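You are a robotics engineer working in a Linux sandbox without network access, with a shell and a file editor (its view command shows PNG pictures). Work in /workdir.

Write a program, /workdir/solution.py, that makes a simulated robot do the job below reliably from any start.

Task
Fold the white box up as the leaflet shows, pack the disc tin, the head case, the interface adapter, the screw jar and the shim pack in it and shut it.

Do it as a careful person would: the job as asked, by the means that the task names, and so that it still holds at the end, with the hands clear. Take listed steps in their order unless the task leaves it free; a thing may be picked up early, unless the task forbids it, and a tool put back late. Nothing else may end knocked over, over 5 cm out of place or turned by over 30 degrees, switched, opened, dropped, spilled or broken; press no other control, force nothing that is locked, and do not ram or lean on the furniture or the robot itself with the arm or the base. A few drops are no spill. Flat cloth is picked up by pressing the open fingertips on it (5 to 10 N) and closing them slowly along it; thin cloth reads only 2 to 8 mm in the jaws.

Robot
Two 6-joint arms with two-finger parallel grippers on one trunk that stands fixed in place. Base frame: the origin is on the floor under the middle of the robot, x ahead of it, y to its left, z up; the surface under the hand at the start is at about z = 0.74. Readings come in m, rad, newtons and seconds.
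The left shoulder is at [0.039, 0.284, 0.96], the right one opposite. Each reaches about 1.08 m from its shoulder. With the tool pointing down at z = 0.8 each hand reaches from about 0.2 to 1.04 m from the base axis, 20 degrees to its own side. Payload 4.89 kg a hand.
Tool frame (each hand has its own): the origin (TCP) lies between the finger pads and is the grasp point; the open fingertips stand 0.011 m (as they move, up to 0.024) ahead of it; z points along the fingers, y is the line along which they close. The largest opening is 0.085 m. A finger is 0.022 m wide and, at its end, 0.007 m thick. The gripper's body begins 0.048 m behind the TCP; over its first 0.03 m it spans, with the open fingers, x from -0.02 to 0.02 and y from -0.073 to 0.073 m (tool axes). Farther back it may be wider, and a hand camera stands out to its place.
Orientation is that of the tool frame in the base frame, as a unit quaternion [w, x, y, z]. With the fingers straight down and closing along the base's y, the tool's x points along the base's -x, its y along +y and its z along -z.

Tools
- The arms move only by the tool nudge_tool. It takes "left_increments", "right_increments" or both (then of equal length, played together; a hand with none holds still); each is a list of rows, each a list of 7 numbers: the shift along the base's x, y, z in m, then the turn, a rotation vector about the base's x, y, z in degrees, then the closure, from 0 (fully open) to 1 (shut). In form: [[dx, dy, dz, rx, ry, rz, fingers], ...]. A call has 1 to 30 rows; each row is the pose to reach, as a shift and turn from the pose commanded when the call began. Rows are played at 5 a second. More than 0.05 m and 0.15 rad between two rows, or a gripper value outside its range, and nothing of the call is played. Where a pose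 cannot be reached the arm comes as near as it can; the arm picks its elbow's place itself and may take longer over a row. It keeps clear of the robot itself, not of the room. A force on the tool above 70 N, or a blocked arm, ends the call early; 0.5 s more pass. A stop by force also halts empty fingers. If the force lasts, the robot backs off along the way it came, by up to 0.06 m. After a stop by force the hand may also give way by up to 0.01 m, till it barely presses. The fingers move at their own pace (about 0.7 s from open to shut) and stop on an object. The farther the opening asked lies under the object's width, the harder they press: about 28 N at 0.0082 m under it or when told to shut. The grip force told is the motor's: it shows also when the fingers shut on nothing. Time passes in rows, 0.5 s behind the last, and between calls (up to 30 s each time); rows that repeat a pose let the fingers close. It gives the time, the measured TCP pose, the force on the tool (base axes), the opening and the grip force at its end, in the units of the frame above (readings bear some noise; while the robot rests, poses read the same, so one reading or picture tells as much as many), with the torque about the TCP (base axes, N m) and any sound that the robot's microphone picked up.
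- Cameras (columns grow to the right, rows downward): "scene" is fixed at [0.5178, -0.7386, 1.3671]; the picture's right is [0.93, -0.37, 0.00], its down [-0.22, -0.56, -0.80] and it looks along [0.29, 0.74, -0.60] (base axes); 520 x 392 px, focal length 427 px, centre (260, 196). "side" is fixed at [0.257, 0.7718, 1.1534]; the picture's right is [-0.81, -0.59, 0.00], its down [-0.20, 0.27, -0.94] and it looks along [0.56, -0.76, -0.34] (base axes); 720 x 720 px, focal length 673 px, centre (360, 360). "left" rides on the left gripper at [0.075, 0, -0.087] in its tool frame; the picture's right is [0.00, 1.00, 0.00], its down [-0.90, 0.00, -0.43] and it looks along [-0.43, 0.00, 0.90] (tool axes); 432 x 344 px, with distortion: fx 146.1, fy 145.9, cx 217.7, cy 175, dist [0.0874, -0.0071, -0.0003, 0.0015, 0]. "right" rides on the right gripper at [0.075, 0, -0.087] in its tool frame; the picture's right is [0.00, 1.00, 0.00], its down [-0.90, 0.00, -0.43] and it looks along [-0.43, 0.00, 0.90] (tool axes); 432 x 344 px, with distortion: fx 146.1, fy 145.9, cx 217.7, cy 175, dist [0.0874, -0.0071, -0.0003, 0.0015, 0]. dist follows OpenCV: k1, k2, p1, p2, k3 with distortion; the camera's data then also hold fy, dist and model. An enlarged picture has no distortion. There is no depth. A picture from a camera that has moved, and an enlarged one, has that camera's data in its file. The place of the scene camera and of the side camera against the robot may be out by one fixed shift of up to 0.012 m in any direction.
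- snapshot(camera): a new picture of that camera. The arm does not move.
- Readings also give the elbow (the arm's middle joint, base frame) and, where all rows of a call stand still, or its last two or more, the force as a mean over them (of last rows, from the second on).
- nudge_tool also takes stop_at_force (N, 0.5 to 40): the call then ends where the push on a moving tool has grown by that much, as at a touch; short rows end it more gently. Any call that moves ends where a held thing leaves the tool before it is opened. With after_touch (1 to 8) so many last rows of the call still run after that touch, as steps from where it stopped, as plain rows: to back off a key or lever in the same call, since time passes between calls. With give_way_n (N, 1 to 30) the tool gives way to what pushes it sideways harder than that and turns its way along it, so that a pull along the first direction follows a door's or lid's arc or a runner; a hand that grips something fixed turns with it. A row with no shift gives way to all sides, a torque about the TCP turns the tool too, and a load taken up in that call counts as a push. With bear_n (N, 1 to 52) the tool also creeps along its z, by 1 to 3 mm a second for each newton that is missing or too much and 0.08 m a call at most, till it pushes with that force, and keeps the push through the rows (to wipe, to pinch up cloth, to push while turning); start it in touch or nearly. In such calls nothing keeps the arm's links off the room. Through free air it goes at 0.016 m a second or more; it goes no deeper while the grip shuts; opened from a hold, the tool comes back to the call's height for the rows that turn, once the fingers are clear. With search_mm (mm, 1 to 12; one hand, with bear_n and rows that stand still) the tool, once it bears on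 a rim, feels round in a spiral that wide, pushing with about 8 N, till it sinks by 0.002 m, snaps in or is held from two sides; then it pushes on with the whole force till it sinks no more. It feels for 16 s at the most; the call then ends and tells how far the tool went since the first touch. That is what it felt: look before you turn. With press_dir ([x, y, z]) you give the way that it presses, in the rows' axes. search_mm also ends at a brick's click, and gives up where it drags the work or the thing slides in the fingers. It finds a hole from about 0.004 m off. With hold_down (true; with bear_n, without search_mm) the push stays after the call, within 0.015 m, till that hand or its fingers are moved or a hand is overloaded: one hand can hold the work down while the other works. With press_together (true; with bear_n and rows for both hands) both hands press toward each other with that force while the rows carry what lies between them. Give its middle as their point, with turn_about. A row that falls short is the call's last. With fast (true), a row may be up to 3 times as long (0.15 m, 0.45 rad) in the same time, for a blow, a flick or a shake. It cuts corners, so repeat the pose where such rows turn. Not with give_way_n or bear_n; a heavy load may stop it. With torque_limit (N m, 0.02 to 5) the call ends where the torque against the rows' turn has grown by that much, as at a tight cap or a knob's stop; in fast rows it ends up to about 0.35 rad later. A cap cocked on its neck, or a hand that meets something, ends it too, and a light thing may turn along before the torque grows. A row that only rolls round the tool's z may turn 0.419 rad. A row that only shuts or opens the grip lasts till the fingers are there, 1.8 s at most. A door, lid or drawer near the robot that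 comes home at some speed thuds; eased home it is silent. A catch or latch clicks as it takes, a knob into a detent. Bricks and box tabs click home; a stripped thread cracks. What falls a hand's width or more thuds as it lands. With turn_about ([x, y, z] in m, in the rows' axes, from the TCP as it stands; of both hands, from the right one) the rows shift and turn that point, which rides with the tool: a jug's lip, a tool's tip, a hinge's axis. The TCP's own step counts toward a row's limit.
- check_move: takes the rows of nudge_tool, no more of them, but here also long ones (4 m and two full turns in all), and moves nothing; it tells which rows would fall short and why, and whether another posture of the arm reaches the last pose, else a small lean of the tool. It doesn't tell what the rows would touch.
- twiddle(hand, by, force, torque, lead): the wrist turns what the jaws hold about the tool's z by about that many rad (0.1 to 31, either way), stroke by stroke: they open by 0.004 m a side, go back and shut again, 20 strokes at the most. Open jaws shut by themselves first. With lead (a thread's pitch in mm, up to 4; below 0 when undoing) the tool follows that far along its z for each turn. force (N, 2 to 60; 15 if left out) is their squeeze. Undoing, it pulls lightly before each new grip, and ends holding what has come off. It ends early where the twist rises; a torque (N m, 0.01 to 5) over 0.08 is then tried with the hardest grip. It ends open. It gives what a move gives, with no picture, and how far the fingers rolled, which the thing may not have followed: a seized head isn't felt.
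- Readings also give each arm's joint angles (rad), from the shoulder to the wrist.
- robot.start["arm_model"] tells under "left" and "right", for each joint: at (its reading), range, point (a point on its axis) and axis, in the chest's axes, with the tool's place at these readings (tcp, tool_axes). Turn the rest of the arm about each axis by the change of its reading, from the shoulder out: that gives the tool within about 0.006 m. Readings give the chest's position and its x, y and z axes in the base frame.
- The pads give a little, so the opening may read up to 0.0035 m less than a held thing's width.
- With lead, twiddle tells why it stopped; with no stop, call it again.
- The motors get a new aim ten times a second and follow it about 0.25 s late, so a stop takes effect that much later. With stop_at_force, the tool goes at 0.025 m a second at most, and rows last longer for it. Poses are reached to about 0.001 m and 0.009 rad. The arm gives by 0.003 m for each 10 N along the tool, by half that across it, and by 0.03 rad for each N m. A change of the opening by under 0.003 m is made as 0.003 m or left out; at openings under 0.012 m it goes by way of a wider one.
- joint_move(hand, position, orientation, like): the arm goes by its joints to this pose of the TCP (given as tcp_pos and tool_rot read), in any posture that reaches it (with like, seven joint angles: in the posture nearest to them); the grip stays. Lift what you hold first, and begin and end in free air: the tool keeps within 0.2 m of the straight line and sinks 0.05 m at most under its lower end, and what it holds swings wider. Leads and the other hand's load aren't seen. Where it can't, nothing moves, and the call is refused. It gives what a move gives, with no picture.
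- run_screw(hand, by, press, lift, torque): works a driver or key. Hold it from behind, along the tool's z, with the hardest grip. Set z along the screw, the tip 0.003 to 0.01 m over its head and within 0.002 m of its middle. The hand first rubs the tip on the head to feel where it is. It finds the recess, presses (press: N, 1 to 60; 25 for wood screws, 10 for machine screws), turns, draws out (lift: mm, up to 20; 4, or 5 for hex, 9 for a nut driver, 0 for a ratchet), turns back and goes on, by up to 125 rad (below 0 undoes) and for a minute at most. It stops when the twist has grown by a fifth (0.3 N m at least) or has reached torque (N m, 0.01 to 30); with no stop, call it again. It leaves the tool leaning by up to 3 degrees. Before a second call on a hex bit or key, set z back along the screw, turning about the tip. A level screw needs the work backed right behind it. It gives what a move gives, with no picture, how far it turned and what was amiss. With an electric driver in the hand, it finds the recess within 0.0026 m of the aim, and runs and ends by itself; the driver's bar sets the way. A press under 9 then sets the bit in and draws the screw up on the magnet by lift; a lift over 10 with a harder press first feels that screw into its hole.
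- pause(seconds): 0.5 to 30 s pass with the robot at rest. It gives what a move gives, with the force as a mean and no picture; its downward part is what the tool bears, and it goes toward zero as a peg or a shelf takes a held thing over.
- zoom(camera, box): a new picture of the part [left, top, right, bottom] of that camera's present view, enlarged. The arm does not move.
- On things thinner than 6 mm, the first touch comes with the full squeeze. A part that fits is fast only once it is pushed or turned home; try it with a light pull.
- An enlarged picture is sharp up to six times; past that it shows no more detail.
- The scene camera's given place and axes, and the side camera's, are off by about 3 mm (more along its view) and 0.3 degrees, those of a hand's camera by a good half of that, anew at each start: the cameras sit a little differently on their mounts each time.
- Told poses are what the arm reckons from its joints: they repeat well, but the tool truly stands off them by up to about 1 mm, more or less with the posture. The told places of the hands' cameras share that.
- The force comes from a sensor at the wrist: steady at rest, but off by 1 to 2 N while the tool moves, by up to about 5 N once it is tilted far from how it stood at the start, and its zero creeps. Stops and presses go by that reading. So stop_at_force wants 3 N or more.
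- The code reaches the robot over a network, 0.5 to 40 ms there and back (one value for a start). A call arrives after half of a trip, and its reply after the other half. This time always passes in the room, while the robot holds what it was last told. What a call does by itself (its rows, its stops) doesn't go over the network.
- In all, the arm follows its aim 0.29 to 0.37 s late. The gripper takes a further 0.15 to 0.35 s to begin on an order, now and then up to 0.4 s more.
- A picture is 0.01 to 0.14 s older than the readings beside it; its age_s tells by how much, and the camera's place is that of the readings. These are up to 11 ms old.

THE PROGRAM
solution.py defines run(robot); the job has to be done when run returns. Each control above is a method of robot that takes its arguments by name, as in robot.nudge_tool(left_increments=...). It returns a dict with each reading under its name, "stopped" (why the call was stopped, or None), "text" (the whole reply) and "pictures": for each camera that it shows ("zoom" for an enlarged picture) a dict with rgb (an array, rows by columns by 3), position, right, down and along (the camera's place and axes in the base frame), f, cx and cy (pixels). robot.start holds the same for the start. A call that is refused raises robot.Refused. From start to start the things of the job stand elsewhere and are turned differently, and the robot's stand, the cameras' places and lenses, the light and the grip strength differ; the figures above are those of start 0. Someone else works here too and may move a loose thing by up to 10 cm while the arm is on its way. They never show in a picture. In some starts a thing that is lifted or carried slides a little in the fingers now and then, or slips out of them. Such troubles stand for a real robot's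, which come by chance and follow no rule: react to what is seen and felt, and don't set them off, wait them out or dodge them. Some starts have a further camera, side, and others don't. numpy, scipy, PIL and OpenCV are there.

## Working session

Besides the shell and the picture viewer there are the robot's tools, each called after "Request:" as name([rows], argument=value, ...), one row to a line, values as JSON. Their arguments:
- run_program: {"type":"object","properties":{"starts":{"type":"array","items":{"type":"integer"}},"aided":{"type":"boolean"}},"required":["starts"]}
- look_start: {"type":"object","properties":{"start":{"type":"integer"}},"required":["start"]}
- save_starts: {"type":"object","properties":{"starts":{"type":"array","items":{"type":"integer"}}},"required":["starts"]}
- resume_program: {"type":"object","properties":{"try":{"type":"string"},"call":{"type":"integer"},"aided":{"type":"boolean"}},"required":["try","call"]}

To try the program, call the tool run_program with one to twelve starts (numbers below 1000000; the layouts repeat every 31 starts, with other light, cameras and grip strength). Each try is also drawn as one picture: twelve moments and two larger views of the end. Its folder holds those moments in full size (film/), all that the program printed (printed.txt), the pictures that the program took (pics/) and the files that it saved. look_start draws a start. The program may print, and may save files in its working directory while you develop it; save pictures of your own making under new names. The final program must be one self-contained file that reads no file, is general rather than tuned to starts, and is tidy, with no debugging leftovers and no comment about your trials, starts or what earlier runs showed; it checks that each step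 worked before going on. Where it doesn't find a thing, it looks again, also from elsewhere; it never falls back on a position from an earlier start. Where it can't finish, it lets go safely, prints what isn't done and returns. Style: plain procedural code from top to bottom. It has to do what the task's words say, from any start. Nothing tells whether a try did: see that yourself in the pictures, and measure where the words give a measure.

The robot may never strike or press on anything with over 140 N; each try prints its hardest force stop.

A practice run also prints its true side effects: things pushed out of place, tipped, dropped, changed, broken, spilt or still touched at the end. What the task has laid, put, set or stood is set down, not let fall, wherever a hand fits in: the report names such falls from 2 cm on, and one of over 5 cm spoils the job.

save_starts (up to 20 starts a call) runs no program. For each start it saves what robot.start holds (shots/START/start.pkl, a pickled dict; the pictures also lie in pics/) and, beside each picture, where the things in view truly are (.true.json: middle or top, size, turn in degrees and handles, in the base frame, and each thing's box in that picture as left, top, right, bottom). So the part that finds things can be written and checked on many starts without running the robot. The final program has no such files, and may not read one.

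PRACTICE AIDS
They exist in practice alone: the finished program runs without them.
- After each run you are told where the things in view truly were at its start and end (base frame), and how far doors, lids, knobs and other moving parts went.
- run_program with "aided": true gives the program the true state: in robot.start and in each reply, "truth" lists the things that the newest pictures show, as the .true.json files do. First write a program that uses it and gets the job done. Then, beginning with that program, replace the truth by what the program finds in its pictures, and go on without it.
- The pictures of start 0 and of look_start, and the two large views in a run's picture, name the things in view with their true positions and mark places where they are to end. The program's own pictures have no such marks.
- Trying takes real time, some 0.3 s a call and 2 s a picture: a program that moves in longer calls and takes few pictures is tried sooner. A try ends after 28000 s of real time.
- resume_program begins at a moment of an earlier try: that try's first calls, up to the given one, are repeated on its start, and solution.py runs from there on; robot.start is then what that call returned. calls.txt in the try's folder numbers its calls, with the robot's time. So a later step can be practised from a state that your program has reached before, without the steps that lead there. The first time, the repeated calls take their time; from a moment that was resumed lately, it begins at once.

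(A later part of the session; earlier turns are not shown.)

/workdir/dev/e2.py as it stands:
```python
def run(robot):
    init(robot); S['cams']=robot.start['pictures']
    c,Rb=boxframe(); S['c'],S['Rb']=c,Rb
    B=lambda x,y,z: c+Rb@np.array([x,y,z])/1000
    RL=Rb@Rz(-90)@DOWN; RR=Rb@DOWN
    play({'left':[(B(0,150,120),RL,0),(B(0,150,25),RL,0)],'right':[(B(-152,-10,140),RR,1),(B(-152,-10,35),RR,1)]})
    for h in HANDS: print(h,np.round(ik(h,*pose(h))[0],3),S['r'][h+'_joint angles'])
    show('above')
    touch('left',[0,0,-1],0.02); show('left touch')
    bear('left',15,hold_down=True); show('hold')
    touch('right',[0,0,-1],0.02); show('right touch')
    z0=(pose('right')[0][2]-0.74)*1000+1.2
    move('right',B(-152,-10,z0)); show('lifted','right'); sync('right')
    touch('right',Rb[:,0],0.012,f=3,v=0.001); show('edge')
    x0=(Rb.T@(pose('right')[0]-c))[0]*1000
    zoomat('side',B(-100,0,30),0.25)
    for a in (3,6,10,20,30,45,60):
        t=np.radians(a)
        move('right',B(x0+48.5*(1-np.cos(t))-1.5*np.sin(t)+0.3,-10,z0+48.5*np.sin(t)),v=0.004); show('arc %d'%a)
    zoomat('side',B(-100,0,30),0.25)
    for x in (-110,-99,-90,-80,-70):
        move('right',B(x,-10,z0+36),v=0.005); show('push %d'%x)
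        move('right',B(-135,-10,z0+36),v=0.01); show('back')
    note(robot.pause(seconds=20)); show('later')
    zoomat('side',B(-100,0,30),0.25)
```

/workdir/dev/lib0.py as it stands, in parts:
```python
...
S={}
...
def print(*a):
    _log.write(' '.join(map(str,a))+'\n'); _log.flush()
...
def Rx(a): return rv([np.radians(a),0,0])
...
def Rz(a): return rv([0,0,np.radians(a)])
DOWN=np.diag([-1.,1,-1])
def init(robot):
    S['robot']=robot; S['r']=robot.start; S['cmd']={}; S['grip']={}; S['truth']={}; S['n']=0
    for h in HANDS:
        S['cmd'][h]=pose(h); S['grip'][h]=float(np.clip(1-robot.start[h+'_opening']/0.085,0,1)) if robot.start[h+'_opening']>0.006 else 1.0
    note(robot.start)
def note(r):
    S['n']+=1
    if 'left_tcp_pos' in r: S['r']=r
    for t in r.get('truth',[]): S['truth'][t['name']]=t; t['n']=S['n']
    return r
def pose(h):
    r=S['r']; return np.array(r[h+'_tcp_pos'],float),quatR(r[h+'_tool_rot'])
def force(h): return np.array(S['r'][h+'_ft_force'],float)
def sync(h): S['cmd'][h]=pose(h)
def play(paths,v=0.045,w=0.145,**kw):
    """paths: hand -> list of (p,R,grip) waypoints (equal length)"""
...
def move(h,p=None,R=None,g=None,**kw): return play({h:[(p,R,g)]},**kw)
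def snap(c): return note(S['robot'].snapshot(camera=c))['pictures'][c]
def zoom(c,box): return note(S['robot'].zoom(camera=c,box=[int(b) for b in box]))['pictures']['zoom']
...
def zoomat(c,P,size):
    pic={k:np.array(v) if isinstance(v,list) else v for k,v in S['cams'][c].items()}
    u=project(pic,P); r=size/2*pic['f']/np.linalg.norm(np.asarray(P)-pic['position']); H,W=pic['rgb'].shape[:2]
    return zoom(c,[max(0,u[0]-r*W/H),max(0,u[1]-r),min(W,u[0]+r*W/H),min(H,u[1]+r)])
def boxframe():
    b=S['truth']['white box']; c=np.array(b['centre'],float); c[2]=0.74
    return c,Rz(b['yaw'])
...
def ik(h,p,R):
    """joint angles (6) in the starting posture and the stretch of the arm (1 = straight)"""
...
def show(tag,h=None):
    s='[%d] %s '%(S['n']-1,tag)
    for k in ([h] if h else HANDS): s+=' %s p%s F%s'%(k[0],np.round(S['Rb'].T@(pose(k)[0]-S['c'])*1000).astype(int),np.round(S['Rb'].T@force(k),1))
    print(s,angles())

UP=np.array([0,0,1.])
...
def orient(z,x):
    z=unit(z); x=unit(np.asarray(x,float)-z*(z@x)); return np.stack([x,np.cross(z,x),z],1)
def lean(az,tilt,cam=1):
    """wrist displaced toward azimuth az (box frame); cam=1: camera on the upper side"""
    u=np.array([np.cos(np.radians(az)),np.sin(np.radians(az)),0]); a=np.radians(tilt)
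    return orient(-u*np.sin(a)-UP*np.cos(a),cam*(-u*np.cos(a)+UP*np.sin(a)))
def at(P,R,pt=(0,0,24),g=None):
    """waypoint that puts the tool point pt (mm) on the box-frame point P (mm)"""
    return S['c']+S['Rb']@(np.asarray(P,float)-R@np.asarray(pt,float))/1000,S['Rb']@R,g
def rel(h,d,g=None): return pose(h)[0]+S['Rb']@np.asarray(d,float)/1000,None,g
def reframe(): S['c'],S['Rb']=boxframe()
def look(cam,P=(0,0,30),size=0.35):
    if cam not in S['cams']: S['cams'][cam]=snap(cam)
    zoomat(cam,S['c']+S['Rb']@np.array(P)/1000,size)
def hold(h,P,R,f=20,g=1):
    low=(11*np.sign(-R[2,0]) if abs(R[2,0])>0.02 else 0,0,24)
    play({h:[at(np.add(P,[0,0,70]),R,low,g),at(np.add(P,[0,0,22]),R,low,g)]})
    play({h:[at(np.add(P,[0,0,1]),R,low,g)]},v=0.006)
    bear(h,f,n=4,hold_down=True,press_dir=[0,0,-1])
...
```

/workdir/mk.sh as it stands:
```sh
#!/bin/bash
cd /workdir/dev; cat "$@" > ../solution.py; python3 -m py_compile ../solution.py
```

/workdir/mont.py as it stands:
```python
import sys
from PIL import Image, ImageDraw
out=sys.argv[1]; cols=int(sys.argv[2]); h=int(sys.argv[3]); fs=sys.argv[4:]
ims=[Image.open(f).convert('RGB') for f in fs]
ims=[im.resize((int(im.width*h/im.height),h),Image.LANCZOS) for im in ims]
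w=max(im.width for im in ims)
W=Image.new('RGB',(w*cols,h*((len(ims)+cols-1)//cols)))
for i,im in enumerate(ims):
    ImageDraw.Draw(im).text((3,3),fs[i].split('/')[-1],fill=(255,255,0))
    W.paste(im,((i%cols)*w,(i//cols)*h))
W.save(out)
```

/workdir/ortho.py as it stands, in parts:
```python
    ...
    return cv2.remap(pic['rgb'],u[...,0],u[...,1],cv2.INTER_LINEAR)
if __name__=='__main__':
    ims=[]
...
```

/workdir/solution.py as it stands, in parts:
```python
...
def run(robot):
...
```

View /workdir/m.png

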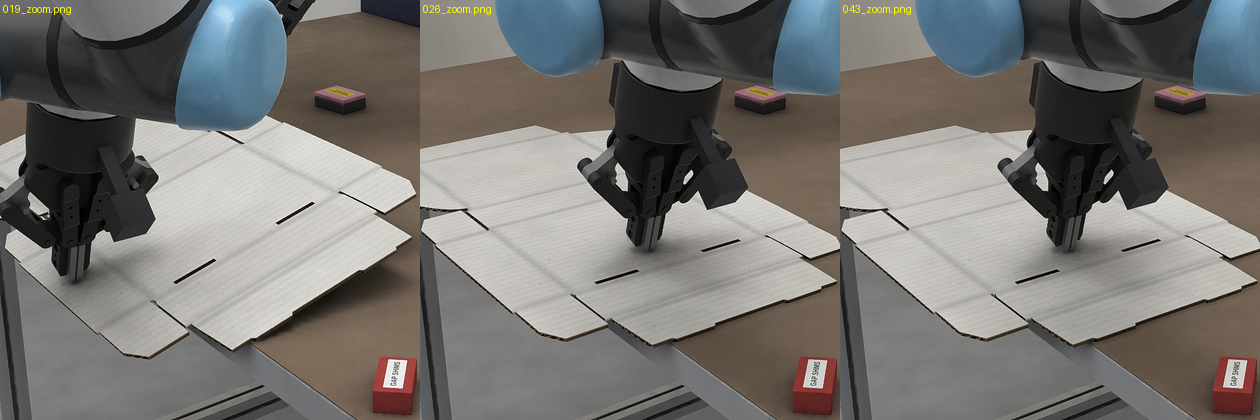

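```bash
cd /workdir; cat > dry.py <<'EOF'
"""dry run of solution.py: no physics; reports reach, joint range, clearances. usage: dry.py [x y yaw] """
import sys, pickle, json, numpy as np, os, importlib.util, glob
from scipy.spatial.transform import Rotation as Rot
from scipy.spatial import cKDTree
def qR(q): return Rot.from_quat([q[1],q[2],q[3],q[0]]).as_matrix()
def Rq(R): q=Rot.from_matrix(R).as_quat(); return [q[3],q[0],q[1],q[2]]
RANGE=np.array([[-2.967,2.967],[-1.658,1.954],[0.035,2.862],[-1.152,4.765],[-2.967,2.967],[-3.054,3.054]])
def arm(h,p,R):
    s=1 if h=='left' else -1; B=np.array([0.06,0.42*s,0.96])
    W=np.asarray(p,float)-0.242*R[:,2]-B
    d=np.hypot(W[0],W[1]); phi=np.arctan2(W[1],W[0])+s*np.arcsin(min(1,0.134/d))
    u=np.array([np.cos(phi),np.sin(phi),0]); n=np.array([-u[1],u[0],0])
    a5=np.cross(R[:,2],n); sn=np.linalg.norm(a5); a5/=sn
    P=W-0.1*a5; r,z=P@u,P[2]; D=np.hypot(r,z)
    el=np.arccos(np.clip((D*D-0.425**2-0.392**2)/(2*0.425*0.392),-1,1))
    q2=np.arctan2(r,z)-np.arctan2(0.392*np.sin(el),0.425+0.392*np.cos(el))
    q4=q2+el+np.arctan2(a5[2],a5@u)
    q5=np.arccos(np.clip(-s*R[:,2]@n,-1,1))
    q6=s*np.arctan2(np.cross(-a5,R[:,0])@(-R[:,2]),-a5@R[:,0])
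    E=B+0.425*(np.sin(q2)*u+np.cos(q2)*np.array([0,0,1])); W1=B+r*u+np.array([0,0,z])
    caps=[(E,W1,0.045),(W1+0.03*s*n,B+P,0.042),(B+P-0.05*a5,B+W,0.042),(B+W-0.05*R[:,2],p-0.13*R[:,2],0.042)]
    return np.array([-s*phi,q2,el,q4,q5,q6]),D/0.817,caps
def boxpts(x0,x1,y0,y1,z0,z1,st=6):
    g=[np.linspace(a,b,max(2,int(np.ceil((b-a)/st))+1)) for a,b in((x0,x1),(y0,y1),(z0,z1))]
    P=np.stack(np.meshgrid(*g,indexing='ij'),-1).reshape(-1,3)
    m=np.zeros(len(P),bool)
    for k,(a,b) in enumerate(((x0,x1),(y0,y1),(z0,z1))): m|=np.isclose(P[:,k],a)|np.isclose(P[:,k],b)
    return P[m]
_g={}
def gripper(op):
    """surface points in tool frame, mm; op opening mm"""
    op=round(op/2)*2
    if op in _g: return _g[op]
    o=op/2; tip=24-13*(op/85)**2; P=[]
    for s in(1,-1):
        Q=[boxpts(-11,11,o,o+6.5,tip-6,tip,3),boxpts(-11,11,o,o+13,tip-44,tip-6,4)]
        for t in np.linspace(0,1,8):
            z=tip-49-t*(41-(24-tip)); yo=(o+29)*(1-t)+(65+8*op/85)*t; yi=(o+6)*(1-t)+10*t; w=15 if t<.3 else 20
            Q.append(boxpts(-w,w,yi,yo,z-5,z,7))
        Q=np.concatenate(Q); Q[:,1]*=s; P.append(Q)
    P+=[boxpts(-20,20,-55,55,-91,-66,8),boxpts(-37,37,-40,40,-140,-101,10),boxpts(-58,-35,-20,20,-126,-83,8),boxpts(68,100,-20,20,-126,-86,8)]
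    _g[op]=np.concatenate(P); return _g[op]
def segd(P,a,b):
    t=np.clip((P-a)@(b-a)/((b-a)@(b-a)),0,1); return np.linalg.norm(P-a-t[:,None]*(b-a),axis=1)
class Mock:
    class Refused(Exception): pass
    def __init__(s,start,edge=0.579):
        s.start=start; s.edge=edge; s.n=0; s.t=0; s.verbose=True; s.bad=0
        s.P={h:(np.array(start[h+'_tcp_pos']),qR(start[h+'_tool_rot'])) for h in('left','right')}
        s.op={h:start[h+'_opening']*1000 for h in s.P}; s.q6={h:arm(h,*s.P[h])[0][5] for h in s.P}
    def reply(s):
        r=dict(stopped=None,text='',time_s=s.t,truth=s.start.get('truth',[]),pictures={})
        for h,(p,R) in s.P.items():
            q=arm(h,p,R)[0]; q[5]=s.q6[h]
            r.update({h+'_tcp_pos':list(p),h+'_tool_rot':Rq(R),h+'_ft_force':[0,0,0],h+'_moment':[0,0,0],h+'_opening':s.op[h]/1000,h+'_grip_force':0,h+'_joint angles':[q[0],q[1],0,*q[2:]]})
        return r
    def check(s,worst):
        pts={};caps={}
        for h,(p,R) in s.P.items():
            q,st,caps[h]=arm(h,p,R); q[5]+=2*np.pi*round((s.q6[h]-q[5])/(2*np.pi)); s.q6[h]=q[5]
            if q[3]<-1.5: q[3]+=2*np.pi
            pts[h]=p+gripper(s.op[h])@R.T/1000
            def w(k,v): worst[k]=min(worst.get(k,9e9),v)
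            w(h[0]+' reach',(1-st)*817); w(h[0]+' q5',np.degrees(min(q[4],np.pi-q[4]))-15)
            m=np.minimum(q-RANGE[:,0],RANGE[:,1]-q); m[2]=9; w(h[0]+' joint%d'%(np.argmin(m)+1),np.degrees(m.min()))
            Q=pts[h]; dx=np.maximum(s.edge-Q[:,0],0); dz=Q[:,2]-0.74
            w(h[0]+' table',1000*np.where(dx>0,np.hypot(dx,np.maximum(dz,0)),dz).min()+8)
            for a,b,r in caps[h]:
                for c in(a,b): w(h[0]+' armtable',1000*(np.hypot(max(s.edge-c[0],0),max(c[2]-0.74,0))-r))
        w('hands',1000*cKDTree(pts['left']).query(pts['right'][::3])[0].min())
        for h,k in(('left','right'),('right','left')):
            for a,b,r in caps[h]:
                w('arm-hand',1000*(segd(pts[k][::5],a,b).min()-r))
                for c,d,r2 in caps[k]: w('arms',1000*(segd(np.linspace(c,d,8),a,b).min()-r-r2)-20)
    def nudge_tool(s,left_increments=None,right_increments=None,**kw):
        s.n+=1; inc={'left':left_increments,'right':right_increments}; P0=dict(s.P); worst={}
        N=len(left_increments or right_increments); assert N<=30
        for i in range(N):
            for h,rows in inc.items():
                if rows:
                    r=rows[i]; p,R=P0[h][0]+r[:3],Rot.from_rotvec(np.radians(r[3:6])).as_matrix()@P0[h][1]
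                    assert np.linalg.norm(p-s.P[h][0])<=0.0501 and Rot.from_matrix(R@s.P[h][1].T).magnitude()<=0.42,(s.n,i)
                    s.P[h]=(p,R); s.op[h]=85*(1-r[6])
            s.check(worst)
        s.t+=N*0.2+0.5
        bad={k:round(v) for k,v in worst.items() if v<10}
        if bad: s.bad+=1; print('call',s.n,'rows',N,bad)
        return s.reply()
    def snapshot(s,camera):
        s.n+=1; r=s.reply(); r['pictures']={camera:s.start['pictures'].get(camera,s.start['pictures']['scene'])}; return r
    def zoom(s,camera,box):
        s.n+=1; r=s.reply(); r['pictures']={'zoom':s.start['pictures'][camera]}; return r
    def pause(s,seconds): s.n+=1; s.t+=seconds; return s.reply()
def load():
    os.makedirs('/tmp/dry',exist_ok=True); os.chdir('/tmp/dry')
    sp=importlib.util.spec_from_file_location('sol','/workdir/solution.py'); m=importlib.util.module_from_spec(sp); sp.loader.exec_module(m); return m
if __name__=='__main__':
    a=[float(x) for x in sys.argv[1:]] or [0.648,0.05,-1]
    st=pickle.load(open('/workdir/shots/1/start.pkl','rb'))
    st['truth']=[dict(name='white box',centre=[a[0],a[1],0.741],yaw=a[2],tilt=0)]
    m=load(); r=Mock(st); m.run(r); print('calls',r.n,'time %.0f'%r.t)
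EOF
cat > /tmp/t.py <<'EOF'
import sys; sys.path.insert(0,'/workdir'); import os; os.chdir('/tmp')
import builtins
exec(open('/workdir/dev/lib0.py').read()); print=builtins.print
import dry
S['c']=np.array([0.648,0.05,0.74]); S['Rb']=np.eye(3)
def slant(az,tilt):
    u=np.array([np.cos(np.radians(az)),np.sin(np.radians(az)),0]); a=np.radians(tilt)
    z=-u*np.sin(a)-UP*np.cos(a); x=np.cross(z,[0,1,0]); x*=np.sign(x[2]); return orient(z,x)
for az,tilt in((0,30),(30,40),(45,45),(45,55),(50,55),(60,55),(60,65)):
    R=slant(az,tilt); out=[]
    for P in([160,30,40],[115,30,18],[90,30,45]):
        p,Rw,_=at(P,R,(11,0,24)); q,st=ik('left',p,Rw); out.append(round(st,3))
    G=dry.gripper(0)@R.T-R@[11,0,24]
    print(az,tilt,'shelf',round(np.degrees(np.arcsin(R[2,0]))),out,np.round(q,2),'low',G[:,2].min().round(1))
EOF
python3 /tmp/t.py
```

```text
0 30 shelf 30 [np.float64(1.055), np.float64(1.0), np.float64(0.975)] [0.24 1.23 0.44 1.17 1.45 0.21] low -11.0
30 40 shelf 36 [np.float64(1.041), np.float64(0.985), np.float64(0.958)] [0.14 1.19 0.58 1.19 1.16 0.12] low -14.6
45 45 shelf 35 [np.float64(1.006), np.float64(0.95), np.float64(0.922)] [0.09 1.11 0.8  1.33 1.   0.09] low -15.4
45 55 shelf 45 [np.float64(1.037), np.float64(0.981), np.float64(0.952)] [0.06 1.22 0.62 1.09 0.91 0.05] low -18.3
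50 55 shelf 43 [np.float64(1.013), np.float64(0.958), np.float64(0.929)] [0.05 1.16 0.76 1.21 0.86 0.05] low -17.9
60 55 shelf 36 [np.float64(0.963), np.float64(0.908), np.float64(0.878)] [0.02 1.05 1.   1.45 0.77 0.03] low -16.8
60 65 shelf 47 [np.float64(0.989), np.float64(0.934), np.float64(0.903)] [-0.    1.14  0.89  1.21  0.67 -0.  ] low -20.5
```

```bash
cd /workdir; cat >> dev/lib0.py <<'EOF'
def slant(az,tilt,axis=(0,1,0)):
    """wrist toward az; the flat +x face of the fingers holds the crease direction"""
    u=np.array([np.cos(np.radians(az)),np.sin(np.radians(az)),0]); a=np.radians(tilt)
    z=-u*np.sin(a)-UP*np.cos(a); x=np.cross(z,axis); return orient(z,x*np.sign(x[2]))
TIP=np.array([[x,y,z] for x in(-11,11) for y,z in((-6,24),(6,24),(-13,18),(13,18))],float)
def lead(R,d):
    """the point of the shut fingertips that is foremost in direction d"""
    return TIP[np.argmax(TIP@R.T@np.asarray(d,float))]
def arc(H,u,R,a0,a1,rho=36,step=6):
    """waypoints of shut fingertips that swing a flap (hinge point H, lying along u) from angle a0 to a1"""
    out=[]
    for a in np.radians(np.linspace(a0,a1,int(np.ceil(abs(a1-a0)/step))+1)):
        e=np.cos(a)*u+np.sin(a)*UP; n=-np.sin(a)*u+np.cos(a)*UP
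        top=R[:,0]*11+R[:,2]*24
        out.append(at(np.asarray(H,float)+rho*e-n*(1.5+max(TIP@R.T@n)-top@n),R,(11,0,24)))
    return out
X=np.array([1.,0,0]); Y=np.array([0,1.,0])
EOF
cat > dev/e12.py <<'EOF'
def run(robot):
    init(robot); S['cams']={}; reframe()
    play({'left':[rel('left',[0,8,0]),rel('left',[0,8,100],1)],'right':[rel('right',[0,-8,0]),rel('right',[0,-8,100],1)]},v=0.03)
    reframe()
    RA=lean(-90,20,-1); RB=slant(55,53); cb=(11,0,24)
    play({'right':[at([-115,0,90],RA),at([-115,0,12],RA,(11,0,24))],'left':[at([140,30,110],RB,cb),at([145,30,60],RB,cb)]})
    play({'right':[at([-115,0,-11],RA,(11,0,24))]},v=0.005); show('seesaw')
    play({'left':[at([140,30,25],RB,cb),at([118,30,20],RB,cb)]},v=0.015); show('under')
    play({'right':[at([-115,0,20],RA,(11,0,24))]},v=0.006); show('released')
    hold('right',[-5,-45,3],RA); show('held'); look('side')
    H=[86.5,30,1.5]; th=32
    for to in (60,90,105,115,125,135):
        play({'left':arc(H,X,RB,th,to)},v=0.01); show('fold %d'%to,'left')
        th=max(35,to-45)
        play({'left':arc(H,X,RB,to,th,step=12)},v=0.015); show('back','left')
    note(robot.pause(seconds=6)); show('later')
    look('side')
EOF
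./mk.sh lib0.py e12.py; python3 dry.py
```

```text
call 11 rows 6 {'l table': 7}
call 12 rows 4 {'l table': 9}
call 13 rows 11 {'l table': 9}
calls 24 time 44
```

Request:
resume_program(try="013_start1", call=9, aided=true)

```text
start 1: the program ran to its end; ended at 62 s after 24 calls; force stops 0; side effects: kit box is still touched; kit box right side is still touched; picture: runs/015_start1/film.png
truly, at the start (base frame, m): white box middle [0.762, -0.059, 0.741], turned -4.0 degrees; disc tin middle [0.851, 0.344, 0.748], turned -104.0 degrees; white box inside top [0.762, -0.057, 0.743], turned -4.0 degrees; head case middle [0.949, 0.269, 0.749], turned 97.0 degrees; interface adapter middle [0.648, -0.348, 0.748], turned -95.0 degrees; screw jar middle [0.916, -0.324, 0.75], turned 75.0 degrees; shim pack middle [0.614, -0.242, 0.748], turned 46.0 degrees; white box inner wall middle [0.752, -0.214, 0.741], turned to 0.0 degrees (shut 90.0, open 0.0); white box wall top middle [0.754, -0.187, 0.741], turned to -0.0 degrees (shut 90.0, open 0.0); white box front wall middle [0.755, -0.16, 0.741], turned to -0.0 degrees (shut 90.0, open 0.0); white box left front ear middle [0.645, -0.154, 0.741], turned to -0.0 degrees (shut 90.0, open 0.0); white box right front ear middle [0.866, -0.169, 0.741], turned to -0.0 degrees (shut 90.0, open 0.0); white box left lid wing middle [0.676, 0.146, 0.741], turned to 0.0 degrees (shut 90.0, open 0.0); white box left back ear middle [0.659, 0.048, 0.741], turned to 0.0 degrees (shut 90.0, open 0.0); white box left side middle [0.652, -0.052, 0.741], turned to 0.0 degrees (shut 90.0, open 0.0); white box lid middle [0.775, 0.137, 0.741], turned to 0.0 degrees (shut 90.0, open 0.0)
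truly, at the end (base frame, m): white box middle [0.644, 0.051, 0.741], turned 1.0 degrees; disc tin middle [0.851, 0.344, 0.748], turned -104.0 degrees; white box inside top [0.644, 0.053, 0.743], turned 1.0 degrees; head case middle [0.949, 0.269, 0.749], turned 97.0 degrees; interface adapter middle [0.648, -0.348, 0.748], turned -95.0 degrees; screw jar middle [0.916, -0.324, 0.75], turned 75.0 degrees; shim pack middle [0.614, -0.242, 0.748], turned 46.0 degrees; white box right side middle [0.734, 0.052, 0.765], turned to 81.0 degrees (shut 90.0, open 0.0); white box front wall middle [0.645, -0.05, 0.742], turned to 0.5 degrees (shut 90.0, open 0.0); white box right back ear middle [0.733, 0.152, 0.765], turned to 0.1 degrees (shut 90.0, open 0.0); white box wall top middle [0.646, -0.077, 0.742], turned to -0.0 degrees (shut 90.0, open 0.0); white box right front ear middle [0.736, -0.05, 0.765], turned to 0.0 degrees (shut 90.0, open 0.0); white box inner wall middle [0.646, -0.104, 0.742], turned to -0.0 degrees (shut 90.0, open 0.0); white box left side middle [0.534, 0.05, 0.741], turned to -0.6 degrees (shut 90.0, open 0.0); white box left front ear middle [0.535, -0.053, 0.741], turned to 0.0 degrees (shut 90.0, open 0.0); white box back wall middle [0.643, 0.152, 0.741], turned to 0.0 degrees (shut 90.0, open 0.0)
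truly, parts that move: white box inner wall turns from 90 (shut) to 0 (open) degrees: 0 at the start, 0 to 0 on the way, -0 at the end; white box wall top turns from 90 (shut) to 0 (open) degrees: -0 at the start, -0 to -0 on the way, -0 at the end; white box front wall turns from 90 (shut) to 0 (open) degrees: -0 at the start, -0 to 0.6 on the way, 0.5 at the end; white box left front ear turns from 90 (shut) to 0 (open) degrees: -0 at the start, -0 to -0 on the way, 0 at the end; white box right front ear turns from 90 (shut) to 0 (open) degrees: -0 at the start, -0 to -0 on the way, 0 at the end; white box left lid wing turns from 90 (shut) to 0 (open) degrees: 0 at the start, 0 to 0 on the way, 0 at the end; white box left back ear turns from 90 (shut) to 0 (open) degrees: 0 at the start, 0 to 0.1 on the way, 0.1 at the end; white box left side turns from 90 (shut) to 0 (open) degrees: 0 at the start, -0.7 to 0.1 on the way, -0.6 at the end
```

```bash
cd /workdir; cat runs/015_start1/log.txt; python3 mont.py m.png 2 500 runs/015_start1/pics/*_zoom.png
```

```text
[3] seesaw  l p[166  45  68] F[-0.4 -2.1  3.8] r p[-114    3   16] F[ 1.2 -1.   1.2] ([0.645, 0.05, 0.761], -1.0, 17) 
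[4] under  l p[137  47  28] F[ 0.7 -2.   4. ] r p[-114    3   15] F[ 1.6 -1.   1.8] ([0.645, 0.05, 0.762], -1.0, 18) 
[5] released  l p[138  47  28] F[ 0.7 -1.7  3.5] r p[-115    2   46] F[ 1.1 -0.5  0.4] ([0.646, 0.05, 0.754], -1.0, 11) 
[8] held  l p[138  46  27] F[ 2.  -1.3  3.3] r p[ -5 -42  29] F[ 1.3  0.7 13.1] ([0.644, 0.051, 0.742], 1.0, 1) RiSi 30
[11] fold 60  l p[127  46  40] F[ 4.7 -2.2  2.4] ([0.644, 0.051, 0.741], 1.0, 0) RiSi 52
[12] back  l p[138  46  25] F[ 0.5 -1.7  3.6] ([0.644, 0.051, 0.741], 1.0, 0) RiSi 31
[13] fold 90  l p[112  46  46] F[ 5.4 -2.5  4.5] ([0.644, 0.051, 0.741], 1.0, 0) RiSi 77
[14] back  l p[132  45  31] F[ 0.8 -1.7  3.4] ([0.644, 0.051, 0.741], 1.0, 0) RiSi 40
[15] fold 105  l p[103  46  46] F[ 4.9 -3.7  3.4] ([0.644, 0.051, 0.741], 1.0, 0) RiSi 91
[16] back  l p[125  46  38] F[ 0.7 -2.1  3.6] ([0.644, 0.051, 0.741], 1.0, 0) RiSi 53
[17] fold 115  l p[97 46 45] F[ 4.9 -3.1  5.4] ([0.644, 0.051, 0.741], 1.0, 0) RiSi 101
[18] back  l p[119  46  41] F[ 0.4 -1.6  3.4] ([0.644, 0.051, 0.741], 1.0, 0) RiSi 63
[19] fold 125  l p[91 45 44] F[ 4.1 -3.5  6.6] ([0.644, 0.051, 0.741], 1.0, 0) RiSi 112
[20] back  l p[115  46  43] F[ 0.6 -1.3  3.2] ([0.644, 0.051, 0.741], 1.0, 0) RiSi 72
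[21] fold 135  l p[85 45 40] F[ 3.9 -4.1  5.4] ([0.644, 0.051, 0.741], 1.0, 0) RiSi 123
[22] back  l p[109  46  44] F[ 1.  -1.5  3.8] ([0.644, 0.051, 0.741], 1.0, 0) RiSi 81
[23] later  l p[109  46  44] F[ 1.  -1.5  3.8] r p[ -5 -42  29] F[-0.4 -0.2 19.8] ([0.644, 0.051, 0.741], 1.0, 0) RiSi 81
```

View /workdir/m.png

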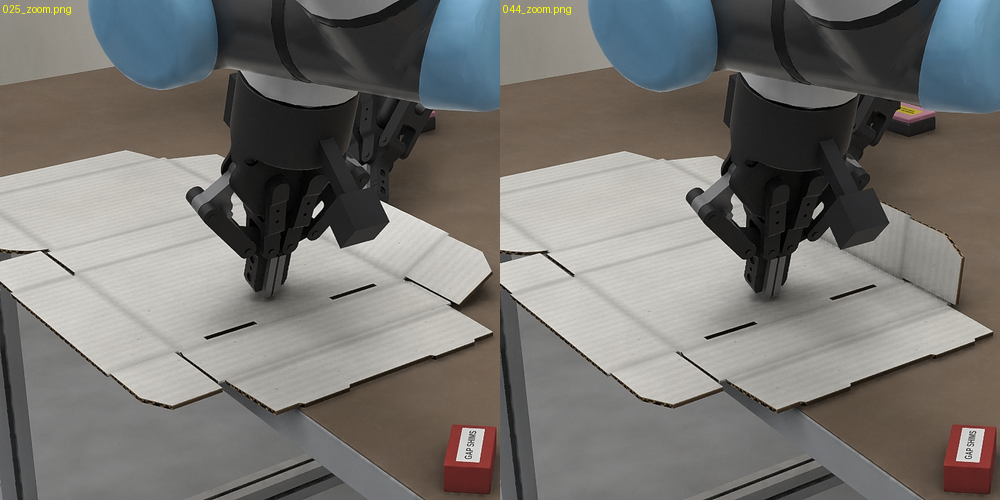

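```bash
cd /workdir; tail -4 runs/015_start1/calls.txt; cat > dev/e13.py <<'EOF'
def run(robot):
    init(robot); S['cams']={}; reframe()
    RB=slant(55,53)
    H=[86.5,30,1.5]
    play({'left':arc(H,X,RB,85,35,step=12)},v=0.015); show('away','left')
    note(robot.pause(seconds=4)); show('later','left')
    for to in (135,135,150,165,175):
        play({'left':arc(H,X,RB,40,to,step=9)},v=0.01); show('fold %d'%to,'left')
        play({'left':arc(H,X,RB,to,to-25,step=12)},v=0.015); show('25 back','left')
        play({'left':arc(H,X,RB,to-25,40,step=12)},v=0.015); show('away','left')
    note(robot.pause(seconds=10)); show('later','left')
EOF
./mk.sh lib0.py e13.py; python3 dry.py
```

```text
30 53.8 s nudge_tool
31 55.4 s nudge_tool
32 61.9 s pause
33 61.9 s zoom
call 1 rows 30 {'l table': -5}
call 3 rows 12 {'l table': -2}
call 4 rows 4 {'l table': 8}
call 5 rows 7 {'l table': -2}
call 6 rows 12 {'l table': -2}
call 7 rows 4 {'l table': 8}
call 8 rows 7 {'l table': -2}
call 9 rows 14 {'l table': -2}
call 10 rows 4 {'l table': 4}
call 11 rows 9 {'l table': -2}
call 12 rows 15 {'l table': -2}
call 13 rows 4 {'l table': 1}
call 14 rows 10 {'l table': -2}
call 15 rows 16 {'l table': -2}
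call 16 rows 4 {'l table': -2}
call 17 rows 11 {'l table': -2}
calls 18 time 55
```

Request:
resume_program(try="015_start1", call=32, aided=true)

```text
start 1: the program ran to its end; ended at 114 s after 18 calls; force stops 0; side effects: kit box is still touched; picture: runs/016_start1/film.png
truly, at the start (base frame, m): white box middle [0.762, -0.059, 0.741], turned -4.0 degrees; disc tin middle [0.851, 0.344, 0.748], turned -104.0 degrees; white box inside top [0.762, -0.057, 0.743], turned -4.0 degrees; head case middle [0.949, 0.269, 0.749], turned 97.0 degrees; interface adapter middle [0.648, -0.348, 0.748], turned -95.0 degrees; screw jar middle [0.916, -0.324, 0.75], turned 75.0 degrees; shim pack middle [0.614, -0.242, 0.748], turned 46.0 degrees; white box inner wall middle [0.752, -0.214, 0.741], turned to 0.0 degrees (shut 90.0, open 0.0); white box wall top middle [0.754, -0.187, 0.741], turned to -0.0 degrees (shut 90.0, open 0.0); white box front wall middle [0.755, -0.16, 0.741], turned to -0.0 degrees (shut 90.0, open 0.0); white box left front ear middle [0.645, -0.154, 0.741], turned to -0.0 degrees (shut 90.0, open 0.0); white box right front ear middle [0.866, -0.169, 0.741], turned to -0.0 degrees (shut 90.0, open 0.0); white box left lid wing middle [0.676, 0.146, 0.741], turned to 0.0 degrees (shut 90.0, open 0.0); white box left back ear middle [0.659, 0.048, 0.741], turned to 0.0 degrees (shut 90.0, open 0.0); white box left side middle [0.652, -0.052, 0.741], turned to 0.0 degrees (shut 90.0, open 0.0); white box lid middle [0.775, 0.137, 0.741], turned to 0.0 degrees (shut 90.0, open 0.0)
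truly, at the end (base frame, m): white box middle [0.641, 0.051, 0.741], turned 2.0 degrees; disc tin middle [0.851, 0.344, 0.748], turned -104.0 degrees; white box inside top [0.641, 0.053, 0.743], turned 2.0 degrees; head case middle [0.949, 0.269, 0.749], turned 97.0 degrees; interface adapter middle [0.648, -0.348, 0.748], turned -95.0 degrees; screw jar middle [0.916, -0.324, 0.75], turned 75.0 degrees; shim pack middle [0.614, -0.242, 0.748], turned 46.0 degrees; white box right side middle [0.731, 0.055, 0.765], turned to 83.0 degrees (shut 90.0, open 0.0); white box front wall middle [0.645, -0.05, 0.742], turned to 0.9 degrees (shut 90.0, open 0.0); white box right back ear middle [0.73, 0.155, 0.765], turned to -7.1 degrees (shut 90.0, open 0.0); white box wall top middle [0.647, -0.077, 0.742], turned to -0.0 degrees (shut 90.0, open 0.0); white box right front ear middle [0.738, -0.047, 0.765], turned to -7.1 degrees (shut 90.0, open 0.0); white box inner wall middle [0.648, -0.104, 0.743], turned to -0.0 degrees (shut 90.0, open 0.0); white box left side middle [0.531, 0.046, 0.741], turned to -0.6 degrees (shut 90.0, open 0.0); white box left front ear middle [0.535, -0.056, 0.741], turned to 0.0 degrees (shut 90.0, open 0.0); white box back wall middle [0.637, 0.152, 0.742], turned to 0.2 degrees (shut 90.0, open 0.0)
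truly, parts that move: white box inner wall turns from 90 (shut) to 0 (open) degrees: 0 at the start, 0 to 0 on the way, -0 at the end; white box wall top turns from 90 (shut) to 0 (open) degrees: -0 at the start, -0 to -0 on the way, -0 at the end; white box front wall turns from 90 (shut) to 0 (open) degrees: -0 at the start, -0 to 0.9 on the way, 0.9 at the end; white box left front ear turns from 90 (shut) to 0 (open) degrees: -0 at the start, -0 to -0 on the way, 0 at the end; white box right front ear turns from 90 (shut) to 0 (open) degrees: -0 at the start, -21 to -0 on the way, -7.1 at the end; white box left lid wing turns from 90 (shut) to 0 (open) degrees: 0 at the start, 0 to 0 on the way, 0 at the end; white box left back ear turns from 90 (shut) to 0 (open) degrees: 0 at the start, 0 to 0.1 on the way, 0.1 at the end; white box left side turns from 90 (shut) to 0 (open) degrees: 0 at the start, -0.7 to 0.1 on the way, -0.6 at the end
```

```bash
cd /workdir; cat runs/016_start1/log.txt
```

```text
[1] away  l p[139  45  26] F[-0.  -2.1  3.7] ([0.644, 0.051, 0.741], 1.0, 0) RiSi 62
[2] later  l p[139  45  26] F[-0.2 -2.   3.9] ([0.644, 0.051, 0.741], 1.0, 0) RiSi 62
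[3] fold 135  l p[86 46 40] F[ 3.4 -1.   5.2] ([0.644, 0.051, 0.741], 1.0, 0) RiSi 130
[4] 25 back  l p[98 46 44] F[ 1.6 -2.7  5.7] ([0.644, 0.051, 0.741], 1.0, 0) RiSi 110
[5] away  l p[137  46  28] F[-0.1 -2.2  3.9] ([0.644, 0.051, 0.741], 1.0, 0) RiSi 68
[6] fold 135  l p[86 46 40] F[ 3.8 -2.7  4.4] ([0.644, 0.051, 0.741], 1.0, 0) RiSi 130
[7] 25 back  l p[98 46 44] F[ 1.8 -1.5  4.1] ([0.644, 0.051, 0.741], 1.0, 0) RiSi 110
[8] away  l p[136  46  28] F[ 0.2 -2.1  4.4] ([0.644, 0.051, 0.741], 1.0, 0) RiSi 71
[9] fold 150  l p[82 46 37] F[ 8.3 -3.2  6.3] ([0.644, 0.051, 0.741], 1.0, 0) RiBaEa -4, RiFrEa -4, RiSi 137
[10] 25 back  l p[87 45 40] F[ 0.8 -2.6  5.8] ([0.644, 0.051, 0.741], 1.0, 0) RiSi 128
[11] away  l p[137  46  28] F[ 0.4 -2.3  3.4] ([0.644, 0.051, 0.741], 1.0, 0) RiSi 75
[12] fold 165  l p[80 46 35] F[13.6 -4.1  9.6] ([0.644, 0.051, 0.741], 1.0, 0) RiBaEa -12, RiFrEa -12, RiSi 141
[13] 25 back  l p[79 46 35] F[3.8 1.5 8.1] ([0.643, 0.051, 0.741], 2.0, 0) RiBaEa -16, RiFrEa -16, RiSi 141
[14] away  l p[135  44  26] F[ 0.4 -2.   3.4] ([0.643, 0.051, 0.741], 2.0, 0) RiBaEa -5, RiFrEa -5, RiSi 80
[15] fold 175  l p[78 47 34] F[16.7 -3.5 10.3] ([0.642, 0.051, 0.741], 2.0, 0) RiBaEa -18, RiFrEa -18, RiSi 143
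[16] 25 back  l p[76 47 34] F[ 6.5  2.5 12.5] ([0.641, 0.051, 0.741], 2.0, 0) RiBaEa -21, RiFrEa -21, RiSi 143
[17] away  l p[134  43  24] F[ 0.2 -2.   3.5] ([0.641, 0.051, 0.741], 2.0, 0) RiBaEa -7, RiFrEa -7, RiSi 83
[18] later  l p[134  43  24] F[ 0.2 -2.1  3.5] ([0.641, 0.051, 0.741], 2.0, 0) RiBaEa -7, RiFrEa -7, RiSi 83
```

```bash
cd /workdir
cat > /tmp/t.py <<'EOF'
import sys,json; sys.path.insert(0,'/workdir')
import numpy as np, cv2, pickle
from ortho import *
import inspect; print(inspect.getsource(ortho))
EOF
python3 /tmp/t.py; cat runs/004_start1/pics/005_zoom.json; cat dev/e2.py | head -20
```

```text
def ortho(pic,x0,x1,y0,y1,res,z=0.74):
    X,Y=np.meshgrid(np.arange(x1,x0,-res),np.arange(y1,y0,-res),indexing='ij')
    u=project(pic,np.stack([X,Y,np.full_like(X,z)],-1)).astype(np.float32)-0.5
    return cv2.remap(pic['rgb'],u[...,0],u[...,1],cv2.INTER_LINEAR)

{"position": [0.7251, 0.122, 1.1444], "right": [0.0598, 0.9982, 0.002], "down": [0.9955, -0.0597, 0.0746], "along": [0.0747, -0.0024, -0.9972], "f": 423.0, "cx": 218.3, "cy": 171.3, "age_s": 0.035}def run(robot):
    init(robot); S['cams']=robot.start['pictures']
    c,Rb=boxframe(); S['c'],S['Rb']=c,Rb
    B=lambda x,y,z: c+Rb@np.array([x,y,z])/1000
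    RL=Rb@Rz(-90)@DOWN; RR=Rb@DOWN
    play({'left':[(B(0,150,120),RL,0),(B(0,150,25),RL,0)],'right':[(B(-152,-10,140),RR,1),(B(-152,-10,35),RR,1)]})
    for h in HANDS: print(h,np.round(ik(h,*pose(h))[0],3),S['r'][h+'_joint angles'])
    show('above')
    touch('left',[0,0,-1],0.02); show('left touch')
    bear('left',15,hold_down=True); show('hold')
    touch('right',[0,0,-1],0.02); show('right touch')
    z0=(pose('right')[0][2]-0.74)*1000+1.2
    move('right',B(-152,-10,z0)); show('lifted','right'); sync('right')
    touch('right',Rb[:,0],0.012,f=3,v=0.001); show('edge')
    x0=(Rb.T@(pose('right')[0]-c))[0]*1000
    zoomat('side',B(-100,0,30),0.25)
    for a in (3,6,10,20,30,45,60):
        t=np.radians(a)
        move('right',B(x0+48.5*(1-np.cos(t))-1.5*np.sin(t)+0.3,-10,z0+48.5*np.sin(t)),v=0.004); show('arc %d'%a)
    zoomat('side',B(-100,0,30),0.25)
```

```bash
cd /workdir; cat > dev/st.py <<'EOF'
F,B='right','left'; CB=(11,0,24)
class Stop(Exception): pass
def up(h,d=90,g=None): return rel(h,[0,0,d],g)
def carry(target,yaw):
    reframe(); c,Rb=S['c'],S['Rb']
    RL=Rz(-90)@DOWN; RR=Rz(90)@DOWN; T=(0,0,11)
    play({B:[at([0,322,70],RL,T,0),at([0,322,12],RL,T)],F:[at([0,-192,70],RR,T,0),at([0,-192,12],RR,T)]})
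    play({B:[at([0,318,0.8],RL,T)],F:[at([0,-187,0.8],RR,T)]},v=0.004)
    play({B:[at([0,314.5,0.8],RL,T)],F:[at([0,-182.5,0.8],RR,T)]},v=0.002); show('clamped')
    a0=np.degrees(np.arctan2(Rb[1,0],Rb[0,0])); path={B:[],F:[]}
    for t in np.linspace(0,1,int(max(np.linalg.norm(target-c)/0.012,abs(yaw-a0)/3))+2)[1:]:
        S['c'],S['Rb']=c+t*(target-c),Rz(a0+t*(yaw-a0))
        path[B].append(at([0,314.5,0.8],RL,T)); path[F].append(at([0,-182.5,0.8],RR,T))
    play(path); show('carried')
    play({B:[at([0,322,2],RL,T),at([0,322,90],RL,T)],F:[at([0,-192,2],RR,T),at([0,-192,90],RR,T)]},v=0.03); show('free')
RF=lean(-90,20,-1); RBH=lean(90,20,-1)
def far_side():
    reframe(); R=slant(55,53)
    play({F:[at([-105,0,90],RF,g=1),at([-105,0,12],RF,CB)],B:[at([140,30,110],R,CB,1),at([142,30,60],R,CB)]})
    play({F:[at([-105,0,-12],RF,CB)]},v=0.005); show('seesaw')
    play({B:[at([140,30,25],R,CB),at([118,30,20],R,CB)]},v=0.015)
    play({F:[at([-105,0,20],RF,CB)]},v=0.008); show('released')
    hold(F,[10,-40,3],RF,25); show('held'); reframe()
    H=[86.5,30,1.5]
    play({B:arc(H,X,R,35,146,step=8)},v=0.01); show('far side',B)
    play({B:arc(H,X,R,146,60,step=15)+[at([130,30,100],R,CB)]}); show('rest',B)
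def near_side():
    R=slant(125,53); H=[-86.5,30,1.5]
    play({B:[at([0,130,150],lean(90,30,1),CB),at([-145,30,90],R,CB),at([-145,30,-16],R,CB)]})
    play({B:arc(H,-X,R,-22,146,step=8)},v=0.01); show('near side',B)
    play({B:arc(H,-X,R,146,60,step=15)+[at([-130,30,100],R,CB)]}); show('rest',B)
def ear(h,sx,sy,R,to=143):
    H=np.array([sx*90,sy*73.2,18]); P=[]
    for e in np.radians(np.r_[-15:to:12,to]):
        d=np.array([-sx*np.sin(e),sy*np.cos(e),0]); n=np.array([-sx*np.cos(e),-sy*np.sin(e),0])
        P.append(H+36*d-n*(1.5+max(TIP@R.T@n-(R[:,2]*24)@n)))
    play({h:[at(P[0]+[0,0,80],R,g=1),at(P[0],R)]})
    play({h:[at(p,R) for p in P]},v=0.012); show('ear',h)
    play({h:[at(p,R) for p in P[:5:-2]]+[at(P[6]+[0,0,80],R)]},v=0.03); show('rest',h)
EOF
cat > dev/e14.py <<'EOF'
def run(robot):
    init(robot); S['cams']={}; reframe()
    play({'left':[rel('left',[0,8,0]),rel('left',[0,8,100])],'right':[rel('right',[0,-8,0]),rel('right',[0,-8,100])]},v=0.03)
    carry(np.array([0.579+0.0565,0.0,0.74]),0)
    reframe()
    play({F:[at([-40,-120,260],DOWN,(0,0,0))]})
    S['cams'][F]=snap(F); zoomat(F,S['c']+[0,-0.1,0],0.26); zoomat(F,S['c']+[0.08,-0.13,0],0.13)
    far_side(); near_side(); look('side')
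    R=Rz(-90)@DOWN
    ear(B,-1,1,R); ear(B,1,1,R); look('side')
EOF
./mk.sh lib0.py st.py e14.py; sed -i "s/st=pickle.load(open('\/workdir\/shots\/1\/start.pkl','rb'))/st=pickle.load(open('\/workdir\/shots\/1\/start.pkl','rb'))/" dry.py; python3 dry.py 0.6355 0 0
```

```text
call 3 rows 4 {'l table': 8, 'r table': 8}
call 4 rows 3 {'l table': 8, 'r table': 8}
call 5 rows 1 {'l table': 8, 'r table': 8}
call 6 rows 4 {'l table': 10, 'r table': 10}
call 18 rows 15 {'l table': 9}
call 20 rows 21 {'l joint6': -18}
call 21 rows 25 {'l joint6': -18}
call 22 rows 9 {'l joint6': -18}
call 25 rows 16 {'l joint6': -116}
call 26 rows 15 {'l joint6': -118}
call 27 rows 8 {'l joint6': -118}
call 28 rows 7 {'l joint6': -113}
call 29 rows 15 {'l joint6': -114}
call 30 rows 8 {'l joint6': -114}
calls 31 time 59
```

```bash
cd /workdir; python3 - <<'EOF'
s=open('dev/lib0.py').read()
s=s.replace("def slant(az,tilt,axis=(0,1,0)):","def slant(az,tilt,axis=(0,1,0),cam=1):").replace("return orient(z,x*np.sign(x[2]))","return orient(z,cam*x*np.sign(x[2]))")
s=s.replace("""        top=R[:,0]*11+R[:,2]*24
        out.append(at(np.asarray(H,float)+rho*e-n*(1.5+max(TIP@R.T@n)-top@n),R,(11,0,24)))""","""        out.append(at(np.asarray(H,float)+rho*e-n*(1.5+max(TIP@R.T@n)-R@top(R)@n),R,top(R)))""")
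s+="def top(R): return np.array([11*np.sign(R[2,0]),0,24])\n"
open('dev/lib0.py','w').write(s)
s=open('dev/st.py').read()
s=s.replace("""    R=slant(125,53); H=[-86.5,30,1.5]
    play({B:[at([0,130,150],lean(90,30,1),CB),at([-145,30,90],R,CB),at([-145,30,-16],R,CB)]})""","""    R=slant(140,48,cam=-1); H=[-86.5,30,1.5]
    play({B:[at([0,130,110],Rx(-35)@DOWN),at([-145,30,70],R,top(R)),at([-145,30,-16],R,top(R))]})""").replace("[at([-130,30,100],R,CB)]","[at([-130,30,100],R,top(R))]")
open('dev/st.py','w').write(s)
EOF
./mk.sh lib0.py st.py e14.py;  python3 dry.py 0.6355 0 0
```

```text
call 3 rows 4 {'l table': 8, 'r table': 8}
call 4 rows 3 {'l table': 8, 'r table': 8}
call 5 rows 1 {'l table': 8, 'r table': 8}
call 6 rows 4 {'l table': 10, 'r table': 10}
call 18 rows 15 {'l table': 9}
calls 31 time 56
```

Request:
resume_program(try="013_start1", call=9, aided=true)

```text
start 1: the program ran to its end; ended at 75 s after 31 calls; force stops 1, the hardest at 70 N; side effects: kit box is still touched; picture: runs/017_start1/film.png
truly, at the start (base frame, m): white box middle [0.762, -0.059, 0.741], turned -4.0 degrees; disc tin middle [0.851, 0.344, 0.748], turned -104.0 degrees; white box inside top [0.762, -0.057, 0.743], turned -4.0 degrees; head case middle [0.949, 0.269, 0.749], turned 97.0 degrees; interface adapter middle [0.648, -0.348, 0.748], turned -95.0 degrees; screw jar middle [0.916, -0.324, 0.75], turned 75.0 degrees; shim pack middle [0.614, -0.242, 0.748], turned 46.0 degrees; white box inner wall middle [0.752, -0.214, 0.741], turned to 0.0 degrees (shut 90.0, open 0.0); white box wall top middle [0.754, -0.187, 0.741], turned to -0.0 degrees (shut 90.0, open 0.0); white box front wall middle [0.755, -0.16, 0.741], turned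 to -0.0 degrees (shut 90.0, open 0.0); white box left front ear middle [0.645, -0.154, 0.741], turned to -0.0 degrees (shut 90.0, open 0.0); white box right front ear middle [0.866, -0.169, 0.741], turned to -0.0 degrees (shut 90.0, open 0.0); white box left lid wing middle [0.676, 0.146, 0.741], turned to 0.0 degrees (shut 90.0, open 0.0); white box left back ear middle [0.659, 0.048, 0.741], turned to 0.0 degrees (shut 90.0, open 0.0); white box left side middle [0.652, -0.052, 0.741], turned to 0.0 degrees (shut 90.0, open 0.0); white box lid middle [0.775, 0.137, 0.741], turned to 0.0 degrees (shut 90.0, open 0.0)
truly, at the end (base frame, m): white box middle [0.659, -0.019, 0.741], turned -6.0 degrees; disc tin middle [0.851, 0.344, 0.748], turned -104.0 degrees; white box inside top [0.659, -0.018, 0.743], turned -6.0 degrees; head case middle [0.949, 0.269, 0.749], turned 97.0 degrees; interface adapter middle [0.648, -0.348, 0.748], turned -95.0 degrees; screw jar middle [0.916, -0.324, 0.75], turned 75.0 degrees; shim pack middle [0.614, -0.242, 0.748], turned 46.0 degrees; white box front wall middle [0.648, -0.119, 0.742], turned to 0.2 degrees (shut 90.0, open 0.0); white box left side middle [0.566, -0.009, 0.765], turned to 74.0 degrees (shut 90.0, open 0.0); white box right side middle [0.753, -0.03, 0.764], turned to 68.8 degrees (shut 90.0, open 0.0); white box wall top middle [0.645, -0.147, 0.742], turned to -0.0 degrees (shut 90.0, open 0.0); white box left front ear middle [0.554, -0.111, 0.764], turned to -1.3 degrees (shut 90.0, open 0.0); white box right back ear middle [0.765, 0.07, 0.764], turned to -1.0 degrees (shut 90.0, open 0.0); white box back wall middle [0.67, 0.081, 0.741], turned to 0.0 degrees (shut 90.0, open 0.0); white box right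 front ear middle [0.743, -0.131, 0.764], turned to -0.9 degrees (shut 90.0, open 0.0); white box inner wall middle [0.642, -0.173, 0.742], turned to -0.1 degrees (shut 90.0, open 0.0)
truly, parts that move: white box inner wall turns from 90 (shut) to 0 (open) degrees: 0 at the start, -0.1 to 0 on the way, -0.1 at the end; white box wall top turns from 90 (shut) to 0 (open) degrees: -0 at the start, -0.1 to -0 on the way, -0 at the end; white box front wall turns from 90 (shut) to 0 (open) degrees: -0 at the start, -0 to 0.6 on the way, 0.2 at the end; white box left front ear turns from 90 (shut) to 0 (open) degrees: -0 at the start, -1.4 to -0 on the way, -1.3 at the end; white box right front ear turns from 90 (shut) to 0 (open) degrees: -0 at the start, -1.7 to -0 on the way, -0.9 at the end; white box left lid wing turns from 90 (shut) to 0 (open) degrees: 0 at the start, 0 to 0 on the way, 0 at the end; white box left back ear turns from 90 (shut) to 0 (open) degrees: 0 at the start, -1.4 to 1.1 on the way, 1.1 at the end; white box left side turns from 90 (shut) to 0 (open) degrees: 0 at the start, 0 to 135.2 on the way, 74 at the end
```

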